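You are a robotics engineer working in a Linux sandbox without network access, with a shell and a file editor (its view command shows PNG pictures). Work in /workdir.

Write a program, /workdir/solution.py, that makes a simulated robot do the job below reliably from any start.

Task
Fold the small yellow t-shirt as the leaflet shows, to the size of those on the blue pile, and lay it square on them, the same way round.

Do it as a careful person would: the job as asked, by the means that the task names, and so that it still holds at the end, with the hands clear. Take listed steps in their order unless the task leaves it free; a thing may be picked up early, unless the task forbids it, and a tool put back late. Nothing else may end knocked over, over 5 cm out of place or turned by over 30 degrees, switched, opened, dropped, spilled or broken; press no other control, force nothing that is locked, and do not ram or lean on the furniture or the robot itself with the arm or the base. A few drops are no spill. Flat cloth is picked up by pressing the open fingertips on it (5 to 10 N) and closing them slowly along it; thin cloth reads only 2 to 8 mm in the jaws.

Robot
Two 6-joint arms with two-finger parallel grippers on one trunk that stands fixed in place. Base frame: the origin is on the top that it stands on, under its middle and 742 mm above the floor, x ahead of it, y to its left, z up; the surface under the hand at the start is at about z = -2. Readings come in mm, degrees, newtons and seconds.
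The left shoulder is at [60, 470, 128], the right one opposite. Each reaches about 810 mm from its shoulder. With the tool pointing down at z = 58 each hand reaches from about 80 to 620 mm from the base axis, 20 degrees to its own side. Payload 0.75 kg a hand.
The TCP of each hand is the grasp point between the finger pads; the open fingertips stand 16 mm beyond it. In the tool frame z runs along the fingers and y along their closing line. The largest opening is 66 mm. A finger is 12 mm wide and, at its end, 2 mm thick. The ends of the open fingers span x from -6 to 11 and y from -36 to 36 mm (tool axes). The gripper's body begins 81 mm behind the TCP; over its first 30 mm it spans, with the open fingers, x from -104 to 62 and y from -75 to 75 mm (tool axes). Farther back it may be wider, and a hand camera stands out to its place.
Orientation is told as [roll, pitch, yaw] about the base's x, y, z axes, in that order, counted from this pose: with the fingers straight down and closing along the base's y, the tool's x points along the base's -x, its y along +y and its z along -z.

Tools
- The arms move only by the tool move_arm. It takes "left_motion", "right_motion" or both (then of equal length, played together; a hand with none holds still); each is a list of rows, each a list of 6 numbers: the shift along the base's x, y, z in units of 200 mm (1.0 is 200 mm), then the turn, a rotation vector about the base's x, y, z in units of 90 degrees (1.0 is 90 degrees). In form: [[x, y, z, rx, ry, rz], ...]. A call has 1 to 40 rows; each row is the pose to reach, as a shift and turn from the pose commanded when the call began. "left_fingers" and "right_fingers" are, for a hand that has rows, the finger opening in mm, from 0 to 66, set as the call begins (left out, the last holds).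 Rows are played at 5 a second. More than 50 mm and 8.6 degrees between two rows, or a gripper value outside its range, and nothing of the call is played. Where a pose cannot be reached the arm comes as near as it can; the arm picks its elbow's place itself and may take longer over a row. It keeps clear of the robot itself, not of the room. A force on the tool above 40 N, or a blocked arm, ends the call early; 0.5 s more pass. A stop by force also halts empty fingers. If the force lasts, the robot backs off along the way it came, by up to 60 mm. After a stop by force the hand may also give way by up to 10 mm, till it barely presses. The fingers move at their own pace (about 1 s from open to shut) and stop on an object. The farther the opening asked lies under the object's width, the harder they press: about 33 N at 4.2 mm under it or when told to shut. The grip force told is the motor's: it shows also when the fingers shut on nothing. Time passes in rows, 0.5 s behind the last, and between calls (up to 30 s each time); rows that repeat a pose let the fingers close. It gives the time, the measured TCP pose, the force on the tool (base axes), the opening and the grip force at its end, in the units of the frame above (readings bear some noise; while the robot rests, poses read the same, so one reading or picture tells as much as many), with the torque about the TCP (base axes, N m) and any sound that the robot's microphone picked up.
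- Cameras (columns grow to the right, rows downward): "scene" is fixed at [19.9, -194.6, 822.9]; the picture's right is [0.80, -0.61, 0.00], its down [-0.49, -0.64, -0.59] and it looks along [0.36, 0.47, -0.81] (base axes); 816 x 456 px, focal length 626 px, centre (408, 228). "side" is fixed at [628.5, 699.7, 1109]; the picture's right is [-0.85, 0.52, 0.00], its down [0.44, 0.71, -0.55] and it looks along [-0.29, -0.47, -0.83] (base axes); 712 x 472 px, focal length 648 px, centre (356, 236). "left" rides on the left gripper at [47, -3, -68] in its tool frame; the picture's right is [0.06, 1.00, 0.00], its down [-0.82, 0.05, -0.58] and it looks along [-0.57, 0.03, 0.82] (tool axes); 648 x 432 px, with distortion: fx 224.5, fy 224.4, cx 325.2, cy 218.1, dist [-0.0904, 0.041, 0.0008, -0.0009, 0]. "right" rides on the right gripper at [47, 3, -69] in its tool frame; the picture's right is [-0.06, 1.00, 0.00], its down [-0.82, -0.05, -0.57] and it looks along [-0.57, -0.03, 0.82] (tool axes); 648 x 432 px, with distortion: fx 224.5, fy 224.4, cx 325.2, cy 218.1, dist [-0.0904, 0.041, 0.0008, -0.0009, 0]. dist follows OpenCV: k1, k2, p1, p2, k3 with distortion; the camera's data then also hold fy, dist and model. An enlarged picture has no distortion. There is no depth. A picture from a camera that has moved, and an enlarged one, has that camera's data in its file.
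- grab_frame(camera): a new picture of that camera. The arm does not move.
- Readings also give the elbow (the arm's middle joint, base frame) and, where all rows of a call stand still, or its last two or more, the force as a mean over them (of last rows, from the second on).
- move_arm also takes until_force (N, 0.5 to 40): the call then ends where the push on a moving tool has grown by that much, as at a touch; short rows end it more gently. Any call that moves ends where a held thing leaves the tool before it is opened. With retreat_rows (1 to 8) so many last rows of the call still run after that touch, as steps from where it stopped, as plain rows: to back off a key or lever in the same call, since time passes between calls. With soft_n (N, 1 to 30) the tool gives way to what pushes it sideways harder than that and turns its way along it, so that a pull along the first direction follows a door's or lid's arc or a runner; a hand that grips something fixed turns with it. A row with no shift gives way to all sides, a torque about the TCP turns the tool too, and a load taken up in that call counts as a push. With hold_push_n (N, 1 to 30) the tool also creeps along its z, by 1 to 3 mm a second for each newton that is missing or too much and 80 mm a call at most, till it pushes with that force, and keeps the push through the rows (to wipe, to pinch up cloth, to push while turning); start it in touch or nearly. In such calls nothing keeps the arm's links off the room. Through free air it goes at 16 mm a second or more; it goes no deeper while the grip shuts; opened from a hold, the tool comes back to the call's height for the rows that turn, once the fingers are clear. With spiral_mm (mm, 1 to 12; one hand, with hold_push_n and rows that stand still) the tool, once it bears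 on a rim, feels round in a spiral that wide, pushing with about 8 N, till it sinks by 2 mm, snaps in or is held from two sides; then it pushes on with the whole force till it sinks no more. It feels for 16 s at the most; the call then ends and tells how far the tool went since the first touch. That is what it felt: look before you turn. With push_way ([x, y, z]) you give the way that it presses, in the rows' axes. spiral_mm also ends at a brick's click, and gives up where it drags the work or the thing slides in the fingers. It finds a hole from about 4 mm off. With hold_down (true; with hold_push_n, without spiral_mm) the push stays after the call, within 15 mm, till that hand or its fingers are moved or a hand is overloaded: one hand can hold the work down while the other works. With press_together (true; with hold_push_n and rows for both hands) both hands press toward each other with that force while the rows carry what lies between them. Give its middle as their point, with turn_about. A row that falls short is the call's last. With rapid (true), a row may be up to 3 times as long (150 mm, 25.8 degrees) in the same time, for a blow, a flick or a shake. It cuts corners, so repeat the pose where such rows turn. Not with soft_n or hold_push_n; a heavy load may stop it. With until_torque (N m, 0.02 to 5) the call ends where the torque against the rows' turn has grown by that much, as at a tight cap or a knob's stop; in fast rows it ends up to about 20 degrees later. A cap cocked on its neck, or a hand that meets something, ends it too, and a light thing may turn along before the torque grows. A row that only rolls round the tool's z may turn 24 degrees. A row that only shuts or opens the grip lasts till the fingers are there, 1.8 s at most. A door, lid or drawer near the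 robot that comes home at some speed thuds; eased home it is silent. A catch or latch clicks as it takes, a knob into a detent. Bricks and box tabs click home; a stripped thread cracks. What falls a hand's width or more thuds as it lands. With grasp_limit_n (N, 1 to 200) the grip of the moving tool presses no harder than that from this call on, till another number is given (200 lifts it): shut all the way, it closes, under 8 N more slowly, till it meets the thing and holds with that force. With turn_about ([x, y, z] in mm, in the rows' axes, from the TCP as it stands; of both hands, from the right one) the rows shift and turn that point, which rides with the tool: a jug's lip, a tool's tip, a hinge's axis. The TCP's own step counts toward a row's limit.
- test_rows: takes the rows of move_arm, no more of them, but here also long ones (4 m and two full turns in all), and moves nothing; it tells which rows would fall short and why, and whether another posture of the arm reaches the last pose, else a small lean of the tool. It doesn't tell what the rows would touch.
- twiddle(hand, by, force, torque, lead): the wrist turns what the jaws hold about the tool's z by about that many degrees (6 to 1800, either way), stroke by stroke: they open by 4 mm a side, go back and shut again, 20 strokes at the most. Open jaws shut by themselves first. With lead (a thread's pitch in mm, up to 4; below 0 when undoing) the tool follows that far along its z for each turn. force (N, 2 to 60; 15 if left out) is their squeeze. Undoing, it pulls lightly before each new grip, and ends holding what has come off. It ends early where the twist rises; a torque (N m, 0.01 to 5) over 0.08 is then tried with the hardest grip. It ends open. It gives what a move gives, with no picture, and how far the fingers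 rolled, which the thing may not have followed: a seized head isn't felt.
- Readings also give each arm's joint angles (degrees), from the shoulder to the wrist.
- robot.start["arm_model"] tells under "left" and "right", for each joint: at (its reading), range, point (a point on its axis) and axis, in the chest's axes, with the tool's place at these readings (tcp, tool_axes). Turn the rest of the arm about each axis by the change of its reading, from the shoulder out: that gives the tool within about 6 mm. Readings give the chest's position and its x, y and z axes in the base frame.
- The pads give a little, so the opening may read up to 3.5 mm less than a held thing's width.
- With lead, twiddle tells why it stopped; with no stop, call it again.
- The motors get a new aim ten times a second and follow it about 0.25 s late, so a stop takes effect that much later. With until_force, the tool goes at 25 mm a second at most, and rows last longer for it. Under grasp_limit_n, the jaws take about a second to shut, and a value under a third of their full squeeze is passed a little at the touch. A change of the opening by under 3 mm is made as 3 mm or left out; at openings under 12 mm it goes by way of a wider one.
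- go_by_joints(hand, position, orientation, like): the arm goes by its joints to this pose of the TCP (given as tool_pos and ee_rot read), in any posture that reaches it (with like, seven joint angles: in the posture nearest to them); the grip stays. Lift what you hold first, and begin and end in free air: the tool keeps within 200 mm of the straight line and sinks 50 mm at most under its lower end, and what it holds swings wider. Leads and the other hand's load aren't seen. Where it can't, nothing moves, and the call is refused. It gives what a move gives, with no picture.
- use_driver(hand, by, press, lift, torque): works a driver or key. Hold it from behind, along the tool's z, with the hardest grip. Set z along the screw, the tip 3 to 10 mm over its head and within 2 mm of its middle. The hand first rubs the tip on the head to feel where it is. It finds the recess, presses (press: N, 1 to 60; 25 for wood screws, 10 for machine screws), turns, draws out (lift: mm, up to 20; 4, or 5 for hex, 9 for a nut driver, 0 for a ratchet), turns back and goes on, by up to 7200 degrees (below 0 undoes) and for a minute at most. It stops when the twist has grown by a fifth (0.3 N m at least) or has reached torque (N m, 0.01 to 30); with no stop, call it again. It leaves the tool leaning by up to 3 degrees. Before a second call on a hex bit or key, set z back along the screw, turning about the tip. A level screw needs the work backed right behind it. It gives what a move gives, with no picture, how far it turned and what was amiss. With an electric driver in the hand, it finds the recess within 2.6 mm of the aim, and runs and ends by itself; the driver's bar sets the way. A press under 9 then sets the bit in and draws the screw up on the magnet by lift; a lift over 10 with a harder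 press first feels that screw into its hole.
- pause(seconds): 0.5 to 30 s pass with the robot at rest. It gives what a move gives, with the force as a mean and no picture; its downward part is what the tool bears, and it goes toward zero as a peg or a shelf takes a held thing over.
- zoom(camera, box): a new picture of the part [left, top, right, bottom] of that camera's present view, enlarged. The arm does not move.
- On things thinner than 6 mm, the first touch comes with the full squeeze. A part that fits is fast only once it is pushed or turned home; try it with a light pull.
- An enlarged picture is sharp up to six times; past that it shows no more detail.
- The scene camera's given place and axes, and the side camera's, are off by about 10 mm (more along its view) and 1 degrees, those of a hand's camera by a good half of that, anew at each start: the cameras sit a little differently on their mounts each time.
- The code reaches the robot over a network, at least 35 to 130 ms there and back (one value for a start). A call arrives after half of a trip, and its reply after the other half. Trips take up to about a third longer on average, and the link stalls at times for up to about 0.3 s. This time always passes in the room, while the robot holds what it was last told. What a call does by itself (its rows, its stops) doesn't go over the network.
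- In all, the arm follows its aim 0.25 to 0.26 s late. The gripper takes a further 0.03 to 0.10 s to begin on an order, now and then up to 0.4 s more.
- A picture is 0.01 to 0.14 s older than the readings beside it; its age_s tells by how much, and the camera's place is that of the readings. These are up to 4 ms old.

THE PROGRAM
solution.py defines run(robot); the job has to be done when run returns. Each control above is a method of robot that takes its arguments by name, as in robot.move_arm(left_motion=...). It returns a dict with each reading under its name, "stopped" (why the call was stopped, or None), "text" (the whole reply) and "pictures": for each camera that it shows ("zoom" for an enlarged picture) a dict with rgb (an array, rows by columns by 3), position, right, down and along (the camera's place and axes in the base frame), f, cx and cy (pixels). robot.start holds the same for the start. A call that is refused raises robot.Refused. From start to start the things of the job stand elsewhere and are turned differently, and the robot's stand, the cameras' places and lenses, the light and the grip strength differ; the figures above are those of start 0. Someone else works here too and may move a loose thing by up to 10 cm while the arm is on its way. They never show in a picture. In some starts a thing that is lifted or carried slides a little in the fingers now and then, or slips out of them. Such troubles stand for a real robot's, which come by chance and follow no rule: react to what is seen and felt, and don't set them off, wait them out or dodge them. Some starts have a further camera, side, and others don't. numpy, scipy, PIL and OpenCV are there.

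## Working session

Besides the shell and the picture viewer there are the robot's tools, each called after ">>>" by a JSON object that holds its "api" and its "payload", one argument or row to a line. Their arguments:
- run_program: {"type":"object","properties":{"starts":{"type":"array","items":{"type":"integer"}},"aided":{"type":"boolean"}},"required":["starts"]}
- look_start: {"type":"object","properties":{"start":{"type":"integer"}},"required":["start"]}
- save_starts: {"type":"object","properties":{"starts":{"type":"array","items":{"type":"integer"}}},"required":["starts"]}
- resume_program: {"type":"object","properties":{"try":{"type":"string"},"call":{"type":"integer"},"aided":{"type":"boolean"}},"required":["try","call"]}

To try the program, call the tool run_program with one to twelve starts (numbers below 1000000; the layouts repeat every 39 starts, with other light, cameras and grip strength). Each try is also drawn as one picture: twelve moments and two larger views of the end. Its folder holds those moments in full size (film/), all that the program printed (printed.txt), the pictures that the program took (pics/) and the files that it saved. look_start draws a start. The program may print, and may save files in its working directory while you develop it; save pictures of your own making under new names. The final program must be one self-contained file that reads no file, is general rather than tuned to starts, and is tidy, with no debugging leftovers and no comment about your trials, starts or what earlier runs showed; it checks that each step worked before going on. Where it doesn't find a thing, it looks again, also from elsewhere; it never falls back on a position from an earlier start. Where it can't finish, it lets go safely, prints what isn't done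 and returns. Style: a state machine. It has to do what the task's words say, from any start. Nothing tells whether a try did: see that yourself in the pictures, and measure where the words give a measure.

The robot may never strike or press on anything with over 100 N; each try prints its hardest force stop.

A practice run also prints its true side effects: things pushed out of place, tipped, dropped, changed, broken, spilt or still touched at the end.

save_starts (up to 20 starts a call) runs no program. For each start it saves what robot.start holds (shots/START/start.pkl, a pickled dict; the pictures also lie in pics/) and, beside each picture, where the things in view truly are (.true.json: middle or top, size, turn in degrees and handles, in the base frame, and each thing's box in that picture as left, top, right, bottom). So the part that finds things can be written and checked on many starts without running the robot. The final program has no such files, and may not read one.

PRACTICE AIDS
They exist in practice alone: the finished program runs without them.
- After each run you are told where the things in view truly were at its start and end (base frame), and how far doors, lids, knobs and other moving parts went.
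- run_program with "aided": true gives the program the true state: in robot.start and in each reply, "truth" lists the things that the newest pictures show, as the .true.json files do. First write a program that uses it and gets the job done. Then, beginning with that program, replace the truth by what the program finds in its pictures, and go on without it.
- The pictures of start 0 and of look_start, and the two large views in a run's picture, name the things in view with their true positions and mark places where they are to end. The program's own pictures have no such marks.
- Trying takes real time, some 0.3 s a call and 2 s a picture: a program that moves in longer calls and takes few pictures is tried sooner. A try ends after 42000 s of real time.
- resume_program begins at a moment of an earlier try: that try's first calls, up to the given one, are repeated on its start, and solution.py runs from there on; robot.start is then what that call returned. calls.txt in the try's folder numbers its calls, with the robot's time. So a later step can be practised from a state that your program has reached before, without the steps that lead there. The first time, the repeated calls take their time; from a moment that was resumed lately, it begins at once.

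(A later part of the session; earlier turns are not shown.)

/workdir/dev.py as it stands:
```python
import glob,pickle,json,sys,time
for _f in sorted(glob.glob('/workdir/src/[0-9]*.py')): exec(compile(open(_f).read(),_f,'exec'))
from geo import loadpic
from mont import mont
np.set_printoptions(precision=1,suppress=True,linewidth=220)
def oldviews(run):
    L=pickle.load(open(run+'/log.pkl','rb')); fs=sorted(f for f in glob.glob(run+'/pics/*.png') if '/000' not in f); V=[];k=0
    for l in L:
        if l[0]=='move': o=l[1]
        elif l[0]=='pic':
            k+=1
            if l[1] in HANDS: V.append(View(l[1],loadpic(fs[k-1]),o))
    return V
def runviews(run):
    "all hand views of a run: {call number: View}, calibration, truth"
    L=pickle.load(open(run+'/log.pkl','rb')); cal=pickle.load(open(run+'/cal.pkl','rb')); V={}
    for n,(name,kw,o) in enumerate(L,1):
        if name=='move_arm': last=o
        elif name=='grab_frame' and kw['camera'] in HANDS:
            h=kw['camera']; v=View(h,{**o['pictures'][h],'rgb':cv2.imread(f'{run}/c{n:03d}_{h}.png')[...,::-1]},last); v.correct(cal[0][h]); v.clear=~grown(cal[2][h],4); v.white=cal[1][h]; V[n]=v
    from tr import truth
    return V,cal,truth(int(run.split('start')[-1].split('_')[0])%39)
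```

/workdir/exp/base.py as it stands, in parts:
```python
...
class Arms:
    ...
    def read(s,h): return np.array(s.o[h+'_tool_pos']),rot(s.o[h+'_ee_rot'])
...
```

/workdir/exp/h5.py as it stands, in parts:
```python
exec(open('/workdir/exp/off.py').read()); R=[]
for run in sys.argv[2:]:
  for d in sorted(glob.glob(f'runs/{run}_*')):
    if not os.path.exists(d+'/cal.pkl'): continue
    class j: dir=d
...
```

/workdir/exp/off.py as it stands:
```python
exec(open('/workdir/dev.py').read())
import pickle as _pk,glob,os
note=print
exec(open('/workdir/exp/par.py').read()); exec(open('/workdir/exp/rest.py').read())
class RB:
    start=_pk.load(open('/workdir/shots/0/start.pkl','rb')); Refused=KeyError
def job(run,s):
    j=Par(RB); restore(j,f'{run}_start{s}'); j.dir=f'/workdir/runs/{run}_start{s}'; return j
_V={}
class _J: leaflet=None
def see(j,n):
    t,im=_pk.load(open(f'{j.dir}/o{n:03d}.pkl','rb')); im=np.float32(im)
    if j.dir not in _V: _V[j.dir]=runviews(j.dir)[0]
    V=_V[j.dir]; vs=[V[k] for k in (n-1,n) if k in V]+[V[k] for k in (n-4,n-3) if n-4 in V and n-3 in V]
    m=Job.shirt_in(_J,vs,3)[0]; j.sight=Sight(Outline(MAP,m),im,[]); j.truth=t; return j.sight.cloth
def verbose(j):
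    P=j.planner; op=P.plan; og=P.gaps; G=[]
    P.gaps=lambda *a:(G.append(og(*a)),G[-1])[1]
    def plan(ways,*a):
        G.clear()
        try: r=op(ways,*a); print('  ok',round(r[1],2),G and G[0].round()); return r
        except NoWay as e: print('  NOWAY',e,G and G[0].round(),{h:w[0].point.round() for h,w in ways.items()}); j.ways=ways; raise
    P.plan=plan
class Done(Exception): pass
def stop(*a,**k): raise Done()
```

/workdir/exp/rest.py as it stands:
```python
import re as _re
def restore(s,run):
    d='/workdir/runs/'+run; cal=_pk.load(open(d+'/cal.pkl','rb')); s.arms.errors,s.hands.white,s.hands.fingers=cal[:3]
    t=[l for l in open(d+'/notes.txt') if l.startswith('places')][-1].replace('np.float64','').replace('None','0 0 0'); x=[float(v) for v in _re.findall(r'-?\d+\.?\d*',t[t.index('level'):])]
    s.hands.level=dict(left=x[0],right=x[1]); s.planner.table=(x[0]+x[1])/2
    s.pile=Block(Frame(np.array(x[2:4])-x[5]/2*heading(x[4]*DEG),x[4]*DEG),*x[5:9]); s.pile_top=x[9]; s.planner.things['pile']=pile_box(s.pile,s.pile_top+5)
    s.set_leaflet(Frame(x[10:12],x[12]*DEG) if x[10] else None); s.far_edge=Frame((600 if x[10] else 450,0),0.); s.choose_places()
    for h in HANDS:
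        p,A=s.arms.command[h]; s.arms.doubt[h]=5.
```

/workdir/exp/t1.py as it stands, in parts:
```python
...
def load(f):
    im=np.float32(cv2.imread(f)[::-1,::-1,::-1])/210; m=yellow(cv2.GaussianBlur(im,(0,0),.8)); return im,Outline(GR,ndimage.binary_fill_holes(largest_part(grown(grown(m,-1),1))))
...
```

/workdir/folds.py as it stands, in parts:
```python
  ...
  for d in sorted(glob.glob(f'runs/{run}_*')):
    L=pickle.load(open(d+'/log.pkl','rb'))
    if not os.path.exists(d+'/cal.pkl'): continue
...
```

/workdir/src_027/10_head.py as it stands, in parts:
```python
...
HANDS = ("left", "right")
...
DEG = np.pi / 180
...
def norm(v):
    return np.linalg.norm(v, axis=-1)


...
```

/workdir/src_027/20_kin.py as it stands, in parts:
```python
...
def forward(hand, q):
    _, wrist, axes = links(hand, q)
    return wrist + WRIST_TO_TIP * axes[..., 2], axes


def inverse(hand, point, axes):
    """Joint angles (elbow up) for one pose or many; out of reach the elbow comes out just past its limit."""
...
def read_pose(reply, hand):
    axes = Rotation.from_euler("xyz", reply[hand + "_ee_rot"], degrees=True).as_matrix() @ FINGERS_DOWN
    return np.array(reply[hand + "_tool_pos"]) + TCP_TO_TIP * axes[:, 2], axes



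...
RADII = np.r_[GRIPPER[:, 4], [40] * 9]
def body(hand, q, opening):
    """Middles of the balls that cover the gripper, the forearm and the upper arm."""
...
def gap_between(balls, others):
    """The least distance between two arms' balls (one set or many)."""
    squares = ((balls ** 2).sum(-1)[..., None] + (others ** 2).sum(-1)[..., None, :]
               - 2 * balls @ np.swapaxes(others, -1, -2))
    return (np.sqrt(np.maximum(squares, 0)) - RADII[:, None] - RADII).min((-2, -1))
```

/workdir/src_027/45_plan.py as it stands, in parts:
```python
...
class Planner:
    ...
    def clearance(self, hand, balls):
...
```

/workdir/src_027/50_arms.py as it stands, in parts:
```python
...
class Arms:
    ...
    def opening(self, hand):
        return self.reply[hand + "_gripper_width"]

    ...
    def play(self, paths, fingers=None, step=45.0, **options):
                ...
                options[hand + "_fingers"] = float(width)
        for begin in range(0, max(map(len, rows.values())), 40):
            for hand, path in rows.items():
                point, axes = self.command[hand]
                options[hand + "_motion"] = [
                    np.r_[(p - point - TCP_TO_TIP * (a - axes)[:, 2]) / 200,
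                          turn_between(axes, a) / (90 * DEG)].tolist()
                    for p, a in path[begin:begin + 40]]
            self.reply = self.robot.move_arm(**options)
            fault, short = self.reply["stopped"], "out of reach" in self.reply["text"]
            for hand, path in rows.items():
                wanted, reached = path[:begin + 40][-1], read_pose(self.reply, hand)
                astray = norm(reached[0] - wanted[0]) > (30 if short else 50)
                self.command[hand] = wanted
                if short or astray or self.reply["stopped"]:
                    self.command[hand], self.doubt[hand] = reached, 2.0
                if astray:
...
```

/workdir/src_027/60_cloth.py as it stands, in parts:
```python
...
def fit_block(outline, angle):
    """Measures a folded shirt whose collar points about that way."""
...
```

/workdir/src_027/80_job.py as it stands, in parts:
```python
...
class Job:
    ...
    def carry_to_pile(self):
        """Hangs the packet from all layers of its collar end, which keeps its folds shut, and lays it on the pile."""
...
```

```bash
cd /workdir && cat > /tmp/q13.py <<'EOF'
exec(open('/workdir/exp/off.py').read())
import re
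names='tip+ tip- f+ f- k+ k- side+ side- cam back+ back- b2 body wrist e0 fo1 fo2 fo3 fo4 up1 up2 up3 up4'.split()
def rep(q,w):
    B={h:body(h,q[h],w[h]) for h in HANDS}; D=norm(B['left'][:,None]-B['right'])-RADII[:,None]-RADII; o=np.argsort(D.ravel())[:3]
    return ' '.join('%s/%s %d'%(names[k//len(RADII)],names[k%len(RADII)],D.ravel()[k]) for k in o)
for d in sorted(glob.glob('runs/02[3-7]_*')):
    L=pickle.load(open(d+'/log.pkl','rb')); cal=pickle.load(open(d+'/cal.pkl','rb'))[0]
    for n,(nm,kw,o) in enumerate(L,1):
        if nm=='move_arm' and 'meet the other arm' in o['text']:
            q={h:inverse(h,*read_pose(o,h)) for h in HANDS}; w={h:o[h+'_gripper_width'] for h in HANDS}
            print(d[5:],int(d[14:])%39,n,re.findall(r'row \d+: the arm would meet the other arm; short by [\d.]+',o['text'])[0].replace('the arm would meet the other arm; ',''),'| read',rep(q,w),'| true',rep({h:q[h]+cal[h][:6] for h in HANDS},w))
            if '1593' in d: print('   ',*[(read_pose(o,h)[0].round(),read_pose(o,h)[1][:,2].round(2),read_pose(o,h)[1][:,0].round(2),(q[h]/DEG).round()) for h in HANDS],sep='\n     ')
    if '1593' in d: print({h:cal[h][:6]/DEG for h in HANDS})
EOF
python3 /tmp/q13.py
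```

```text
027_start1593 33 189 row 28: short by 5.0 | read back+/body -4 back-/body -2 back+/wrist 2 | true back+/body -1 back-/body 1 back+/wrist 7
   
     (array([-102., -204.,  209.]), array([-0.6, -0.6, -0.5]), array([-0.6,  0.8, -0.3]), array([-94.,  52.,  36., -44.,  50., -16.]))
     (array([ -82., -323.,  214.]), array([-0.8, -0.4, -0.5]), array([-0.4,  0.9, -0.1]), array([ 84.,  -6., 119.,  49., 107., 151.]))
027_start1593 33 191 row 1: short by 19.0 | read back+/body -3 back-/body -1 back+/wrist 2 | true back+/body 0 back-/body 2 back+/wrist 7
   
     (array([-102., -204.,  207.]), array([-0.6, -0.6, -0.5]), array([-0.6,  0.8, -0.3]), array([-94.,  52.,  36., -44.,  50., -16.]))
     (array([ -82., -325.,  213.]), array([-0.8, -0.4, -0.5]), array([-0.4,  0.9, -0.1]), array([ 85.,  -7., 119.,  48., 107., 152.]))
027_start1593 33 362 row 2: short by 8.0 | read back+/body -5 back-/body 0 back+/wrist 7 | true back+/body -2 back-/body 4 back+/wrist 12
   
     (array([ -94., -204.,  195.]), array([-0.6, -0.6, -0.5]), array([-0.6,  0.8, -0.3]), array([-93.,  52.,  38., -45.,  49., -14.]))
     (array([ -65., -319.,  197.]), array([-0.8, -0.4, -0.4]), array([-0.4,  0.9, -0.1]), array([ 80.,  -3., 121.,  47., 107., 145.]))
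027_start1593 33 364 row 1: short by 18.0 | read back+/body -5 back-/body 0 back+/wrist 8 | true back+/body -1 back-/body 5 back+/wrist 13
   
     (array([ -94., -204.,  195.]), array([-0.6, -0.6, -0.5]), array([-0.6,  0.8, -0.3]), array([-93.,  52.,  38., -45.,  49., -14.]))
     (array([ -65., -320.,  197.]), array([-0.8, -0.4, -0.5]), array([-0.4,  0.9, -0.1]), array([ 80.,  -3., 121.,  46., 107., 145.]))
027_start1593 33 365 row 1: short by 24.0 | read back+/body 2 back+/wrist 7 back-/body 11 | true back+/body 4 back+/wrist 12 back-/body 14
   
     (array([ -95., -204.,  235.]), array([-0.6, -0.6, -0.5]), array([-0.6,  0.8, -0.3]), array([-93.,  53.,  29., -41.,  55., -22.]))
     (array([ -64., -320.,  214.]), array([-0.8, -0.4, -0.5]), array([-0.4,  0.9, -0.1]), array([ 80.,  -5., 119.,  47., 110., 148.]))
{'left': array([0.1, 0.2, 0.1, 0.6, 2.3, 3.7]), 'right': array([-0.2, -0.4,  0.9,  1. ,  0.4, -0.7])}
```

```bash
cd /workdir && cat > /tmp/q14.py <<'EOF'
exec(open('/workdir/exp/off.py').read())
import re
want=set(map(int,sys.argv[1:]))
for d in sorted(glob.glob('runs/02[4-7]_*')):
    s=int(d[14:])
    if want and s%39 not in want: continue
    T=open(d+'/notes.txt').read()
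    for m in re.finditer(r'#(\d+) pic right\n.*\nBLOCK packet \[.*\] (\S+) \[.*carry_to_pile',T):
        j=job(d[5:8],s); j.planner.swivel_offset={h:j.arms.errors[h][0] for h in HANDS}
        j.packet=fit_block(see(j,int(m[1])),float(m[2])*DEG); P={}
        def pinch(p,*a): P.update(p); raise Done
        j.hands.pinch=pinch
        try: j.carry_to_pile()
        except NoWay: print(s,s%39,'NOWAY'); continue
        except Done: pass
        B={h:body(h,P[h],8) for h in HANDS}; F={h:forward(h,P[h]) for h in HANDS}
        print(s,s%39,'gap %d'%norm(F['left'][0][9]-F['right'][0][9]),np.int_(gap_between(*B.values())),'room',[int(j.planner.clearance(h,B[h]).min()) for h in HANDS],'x',[F[h][1][9][:,0].round(1) for h in HANDS])
        if want: print('    z',[F[h][1][k][:,2].round(1) for k in (9,-1) for h in HANDS])
EOF
python3 /tmp/q14.py
```

```text
bash: 20943 Killed                     python3 /tmp/q14.py
```

```bash
cd /workdir && sed -i 's/    if j.dir not in _V: _V\[j.dir\]=/    if j.dir not in _V: _V.clear(); _V[j.dir]=/' exp/off.py && timeout 550 python3 -u /tmp/q14.py; df -h /workdir | tail -1
```

```text
1443 0 gap 125 [16 38 46 43 43 55 55 54 54 66 34 34 34 34 34 33 46 46] room [18, 25] x [array([ 0.2, -0.9,  0.4]), array([-0.3, -0.9, -0.4])]
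1444 1 gap 125 [36 46 46 46 46 34 27 46 53 28 37 37 37 31 50 50 31 31] room [29, 10] x [array([-0.4,  0.7, -0.6]), array([-0.3,  0.9, -0.2])]
1444 1 gap 125 [23 41 41 41 41 41 42 42 54 28 38 37 37 37 50 50 50 31] room [29, 9] x [array([-0.4,  0.7, -0.6]), array([-0.3,  0.9, -0.2])]
1445 2 gap 125 [49 68 68 56 59 56 59 56 43 51 35 35 39 39 39 17 18 22] room [20, 33] x [array([-0.2, -1. , -0. ]), array([ 0.2, -0.9, -0.5])]
1445 2 gap 125 [36 52 52 52 55 52 53 56 40 47 30 31 34 34 34 49 49 36] room [22, 33] x [array([-0.2, -1. , -0. ]), array([ 0.2, -0.9, -0.5])]
1448 5 gap 125 [28 29 31 31 31 31 34 34 32 16  9 29 28 16 26 28 28 28] room [2, 3] x [array([-0.1,  0.9, -0.5]), array([-0.2, -1. ,  0. ])]
1448 5 gap 125 [11 28 31 31 31 31 33 34 32 18  8 27 29 19 49 36 37 20] room [2, 12] x [array([-0.1,  0.9, -0.5]), array([-0.2, -1. ,  0. ])]
1451 8 gap 125 [21 30 30 30 56 42 43 43 44 64 31 31 32 32 32 32 32 31] room [34, 3] x [array([-0.5,  0.8, -0.4]), array([-0. ,  0.9,  0.4])]
1452 9 gap 126 [55 63 63 46 47 34 44 44 21 25 19 19 19 19 20 19 21 21] room [30, 33] x [array([-0.4,  0.9,  0. ]), array([-0.5,  0.5,  0.7])]
1455 12 gap 125 [37 64 66 66 66 54 40 41 41 53 38 38 33 33 33 33 33 38] room [34, 14] x [array([-0.3,  0.8, -0.5]), array([0.1, 1. , 0. ])]
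1459 16 gap 125 [37 49 49 49 60 49 49 50 70 90 79 79 79 80 80 87 87 77] room [10, 13] x [array([-0.5, -0.7,  0.4]), array([-0.2, -0.8, -0.6])]
1459 16 gap 125 [23 49 49 50 54 50 53 53 73 92 61 61 58 58 71 71 56 61] room [19, 31] x [array([-0.5, -0.7,  0.4]), array([-0.1, -0.9, -0.5])]
1463 20 gap 125 [72 84 84 87 87 74 52 52 51 46 44 44 44 51 51 55 55 63] room [33, 14] x [array([ 0.2, -0.8,  0.6]), array([-0. ,  1. , -0.2])]
1463 20 gap 125 [48 82 82 82 82 69 56 43 52 28 39 38 38 52 52 52 55 68] room [33, 18] x [array([-0.2,  0.8, -0.6]), array([-0. ,  1. , -0.2])]
1467 24 gap 125 [72 84 84 87 87 73 52 52 52 50  3 16 16 29 23 23 24 24] room [4, 10] x [array([ 0.2, -0.8,  0.5]), array([0.1, 1. , 0. ])]
1484 2 gap 125 [36 56 56 56 59 56 56 61 43 51 35 35 39 39 17 17 18 19] room [33, 28] x [array([-0.2, -1. ,  0. ]), array([ 0.2, -0.9, -0.5])]
1486 4 gap 125 [26 54 54 54 66 48 41 42 42 33 15 23 30 24 24 24 24 24] room [28, 7] x [array([-0.5,  0.8, -0.3]), array([-0.1,  1. ,  0. ])]
1492 10 gap 125 [58 73 75 78 78 64 49 49 35 45 11 12 13 36 37 31 31 41] room [2, 5] x [array([-0.2,  0.9, -0.5]), array([0.2, 1. , 0. ])]
1493 11 gap 125 [42 57 57 57 57 57 57 57 76 98 54 67 67 62 62 62 62 61] room [11, 1] x [array([-0.5,  0.6, -0.6]), array([0.1, 1. , 0.2])]
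1495 13 gap 125 [23 56 56 56 56 56 56 56 56 46 44 44 44 62 62 61 64 63] room [32, 21] x [array([-0.2,  0.9, -0.4]), array([-0. ,  1. ,  0.3])]
1495 13 gap 125 [23 56 56 56 56 56 56 56 57 65 44 44 44 62 62 61 64 63] room [15, 15] x [array([-0.3,  0.8, -0.5]), array([-0. ,  1. ,  0.3])]
1499 17 gap 125 [49 66 66 53 56 39 40 40 35 36 16 34 34 19 19 20 20 27] room [20, 15] x [array([ 0.1, -1. , -0.2]), array([ 0.3, -0.8, -0.5])]
1499 17 gap 125 [14 31 31 31 34 31 31 30 33 25 13 13 13 13 13 15 16 19] room [14, 12] x [array([-0.3,  0.9,  0.2]), array([ 0.5, -0.6, -0.7])]
1504 22 gap 125 [23 54 54 54 54 54 58 45 53 66 57 56 71 72 70 72 73 71] room [26, 26] x [array([ 0.2,  0.7, -0.7]), array([ 0.4,  0.9, -0.1])]
1516 34 gap 125 [49 65 65 65 68 65 65 66 66 66 34 34 34 34 37 37 37 54] room [21, 28] x [array([-0.3, -0.9,  0.4]), array([ 0.3, -0.9, -0.4])]
1520 38 gap 125 [48 61 61 61 61 48 53 53 74 89 57 57 57 57 57 57 56 56] room [33, 3] x [array([-0.7,  0.6, -0.5]), array([-0.2,  0.9,  0.4])]
1521 0 gap 125 [23 31 32 32 58 44 45 45 46 66 34 34 34 34 34 34 54 54] room [34, 8] x [array([-0.2,  0.9, -0.4]), array([0.3, 0.9, 0.4])]
1523 2 gap 125 [37 57 57 57 61 57 60 57 45 52 36 36 40 40 17 18 18 19] room [33, 33] x [array([-0.2, -1. ,  0. ]), array([ 0.2, -0.9, -0.5])]
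1524 3 gap 125 [32 31 32 32 58 64 65 65 66 66 33 33 33 33 33 33 33 39] room [35, 11] x [array([-0.5,  0.8, -0.4]), array([0.1, 0.9, 0.4])]
1528 7 gap 125 [23 34 34 34 34 47 35 36 37 55 40 40 40 48 43 43 43 43] room [23, 10] x [array([-0.3,  0.8, -0.5]), array([-0.2,  1. ,  0. ])]
1529 8 gap 125 [13 18 18 34 34 47 47 48 48 69 36 36 36 36 36 36 36 35] room [35, 6] x [array([-0.5,  0.8, -0.4]), array([0. , 0.9, 0.4])]
1530 9 gap 125 [56 65 65 45 49 32 32 31 34 22 20 20 20 20 21 21 23 23] room [30, 33] x [array([-0.4,  0.9, -0. ]), array([-0.5,  0.5,  0.7])]
1530 9 gap 126 [41 50 50 30 34 30 30 29 32 21 19 19 19 19 20 19 21 21] room [30, 35] x [array([-0.4,  0.9,  0. ]), array([-0.5,  0.5,  0.7])]
1548 27 gap 125 [22 39 41 41 41 41 42 42 43 64 50 51 51 51 51 51 51 52] room [35, 9] x [array([-0.4,  0.8, -0.4]), array([0.1, 0.9, 0.4])]
1550 29 gap 125 [49 67 67 54 57 54 55 55 45 37 21 21 21 21 32 21 21 16] room [18, 22] x [array([-0.1, -1. , -0. ]), array([ 0.2, -0.9, -0.4])]
1552 31 gap 125 [34 40 32 32 58 44 32 32 33 53 25 21 21 21 21 21 21 28] room [35, 12] x [array([-0.2,  0.9, -0.4]), array([0.3, 0.9, 0.3])]
1555 34 gap 125 [37 54 54 54 57 54 58 58 59 55 23 23 23 28 28 28 28 31] room [27, 32] x [array([-0.2, -0.9,  0.3]), array([ 0.3, -0.9, -0.4])]
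1567 7 gap 125 [33 44 44 44 44 42 30 31 31 11 48 31 18 37 37 50 45 45] room [8, 10] x [array([-0.2,  0.9, -0.4]), array([-0.3,  0.9,  0.1])]
1567 7 gap 125 [22 33 33 33 33 45 33 34 35 17 53 34 28 40 40 39 47 47] room [8, 5] x [array([-0.2,  0.9, -0.4]), array([-0.3,  0.9,  0.1])]
1569 9 gap 125 [54 49 49 62 38 28 21 21 23 22 20 21 21 21 21 21 24 24] room [31, 33] x [array([-0.4,  0.9, -0. ]), array([-0.5,  0.5,  0.7])]
1574 14 gap 125 [23 42 42 42 42 42 42 42 50 28 38 57 57 52 70 71 69 69] room [32, 28] x [array([-0.2,  0.8, -0.6]), array([ 0. ,  1. , -0.2])]
1585 25 gap 125 [59 78 78 82 82 53 39 40 41 42 15 15 21 28 23 23 22 22] room [30, 2] x [array([-0.7,  0.7, -0.3]), array([-0.4,  0.9,  0. ])]
1588 28 gap 125 [23 60 62 62 62 49 37 37 26 42 22 19 19 18 36 36 36 36] room [15, 5] x [array([-0.2,  0.9, -0.4]), array([0.1, 1. , 0. ])]
1592 32 gap 125 [60 66 66 66 66 54 41 41 42 50 13 38 38 38 33 34 34 38] room [16, 5] x [array([-0.2,  0.9, -0.5]), array([ 0.2,  1. , -0. ])]
1593 33 gap 125 [28 44 47 47 47 26 21 22 22 18  7 10 16 17 19 20 22 25] room [19, 4] x [array([-0.5,  0.8, -0.3]), array([-0.3,  0.9, -0. ])]
1593 33 gap 125 [47 44 44 44 44 32 19 20 31 21  4 10 17 17 18 18 32 32] room [13, 8] x [array([-0.6,  0.7, -0.4]), array([-0.5,  0.9, -0.1])]
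1594 34 gap 125 [49 66 66 66 69 66 66 67 67 67 35 35 35 35 38 38 38 38] room [30, 33] x [array([-0.3, -0.9,  0.4]), array([ 0.3, -0.9, -0.4])]
1595 35 gap 125 [11 25 25 48 73 73 73 72 46 42 26 26 38 38 41 59 61 72] room [23, 13] x [array([-0.1, -0.7,  0.7]), array([-0.4, -0.9, -0. ])]
1595 35 gap 125 [23 54 54 54 54 54 54 55 60 69 69 69 86 86 88 91 90 91] room [29, 34] x [array([-0.1,  0.8, -0.6]), array([0.4, 0.9, 0. ])]
1597 37 gap 125 [ 37  69  69  69  69  69  69  69  89 107  77  78  76  76  79  79  79  92] room [32, 33] x [array([-0.5, -0.8,  0.4]), array([ 0.2, -0.8, -0.6])]
/dev/vda        252G   23G   59G  28% /
```

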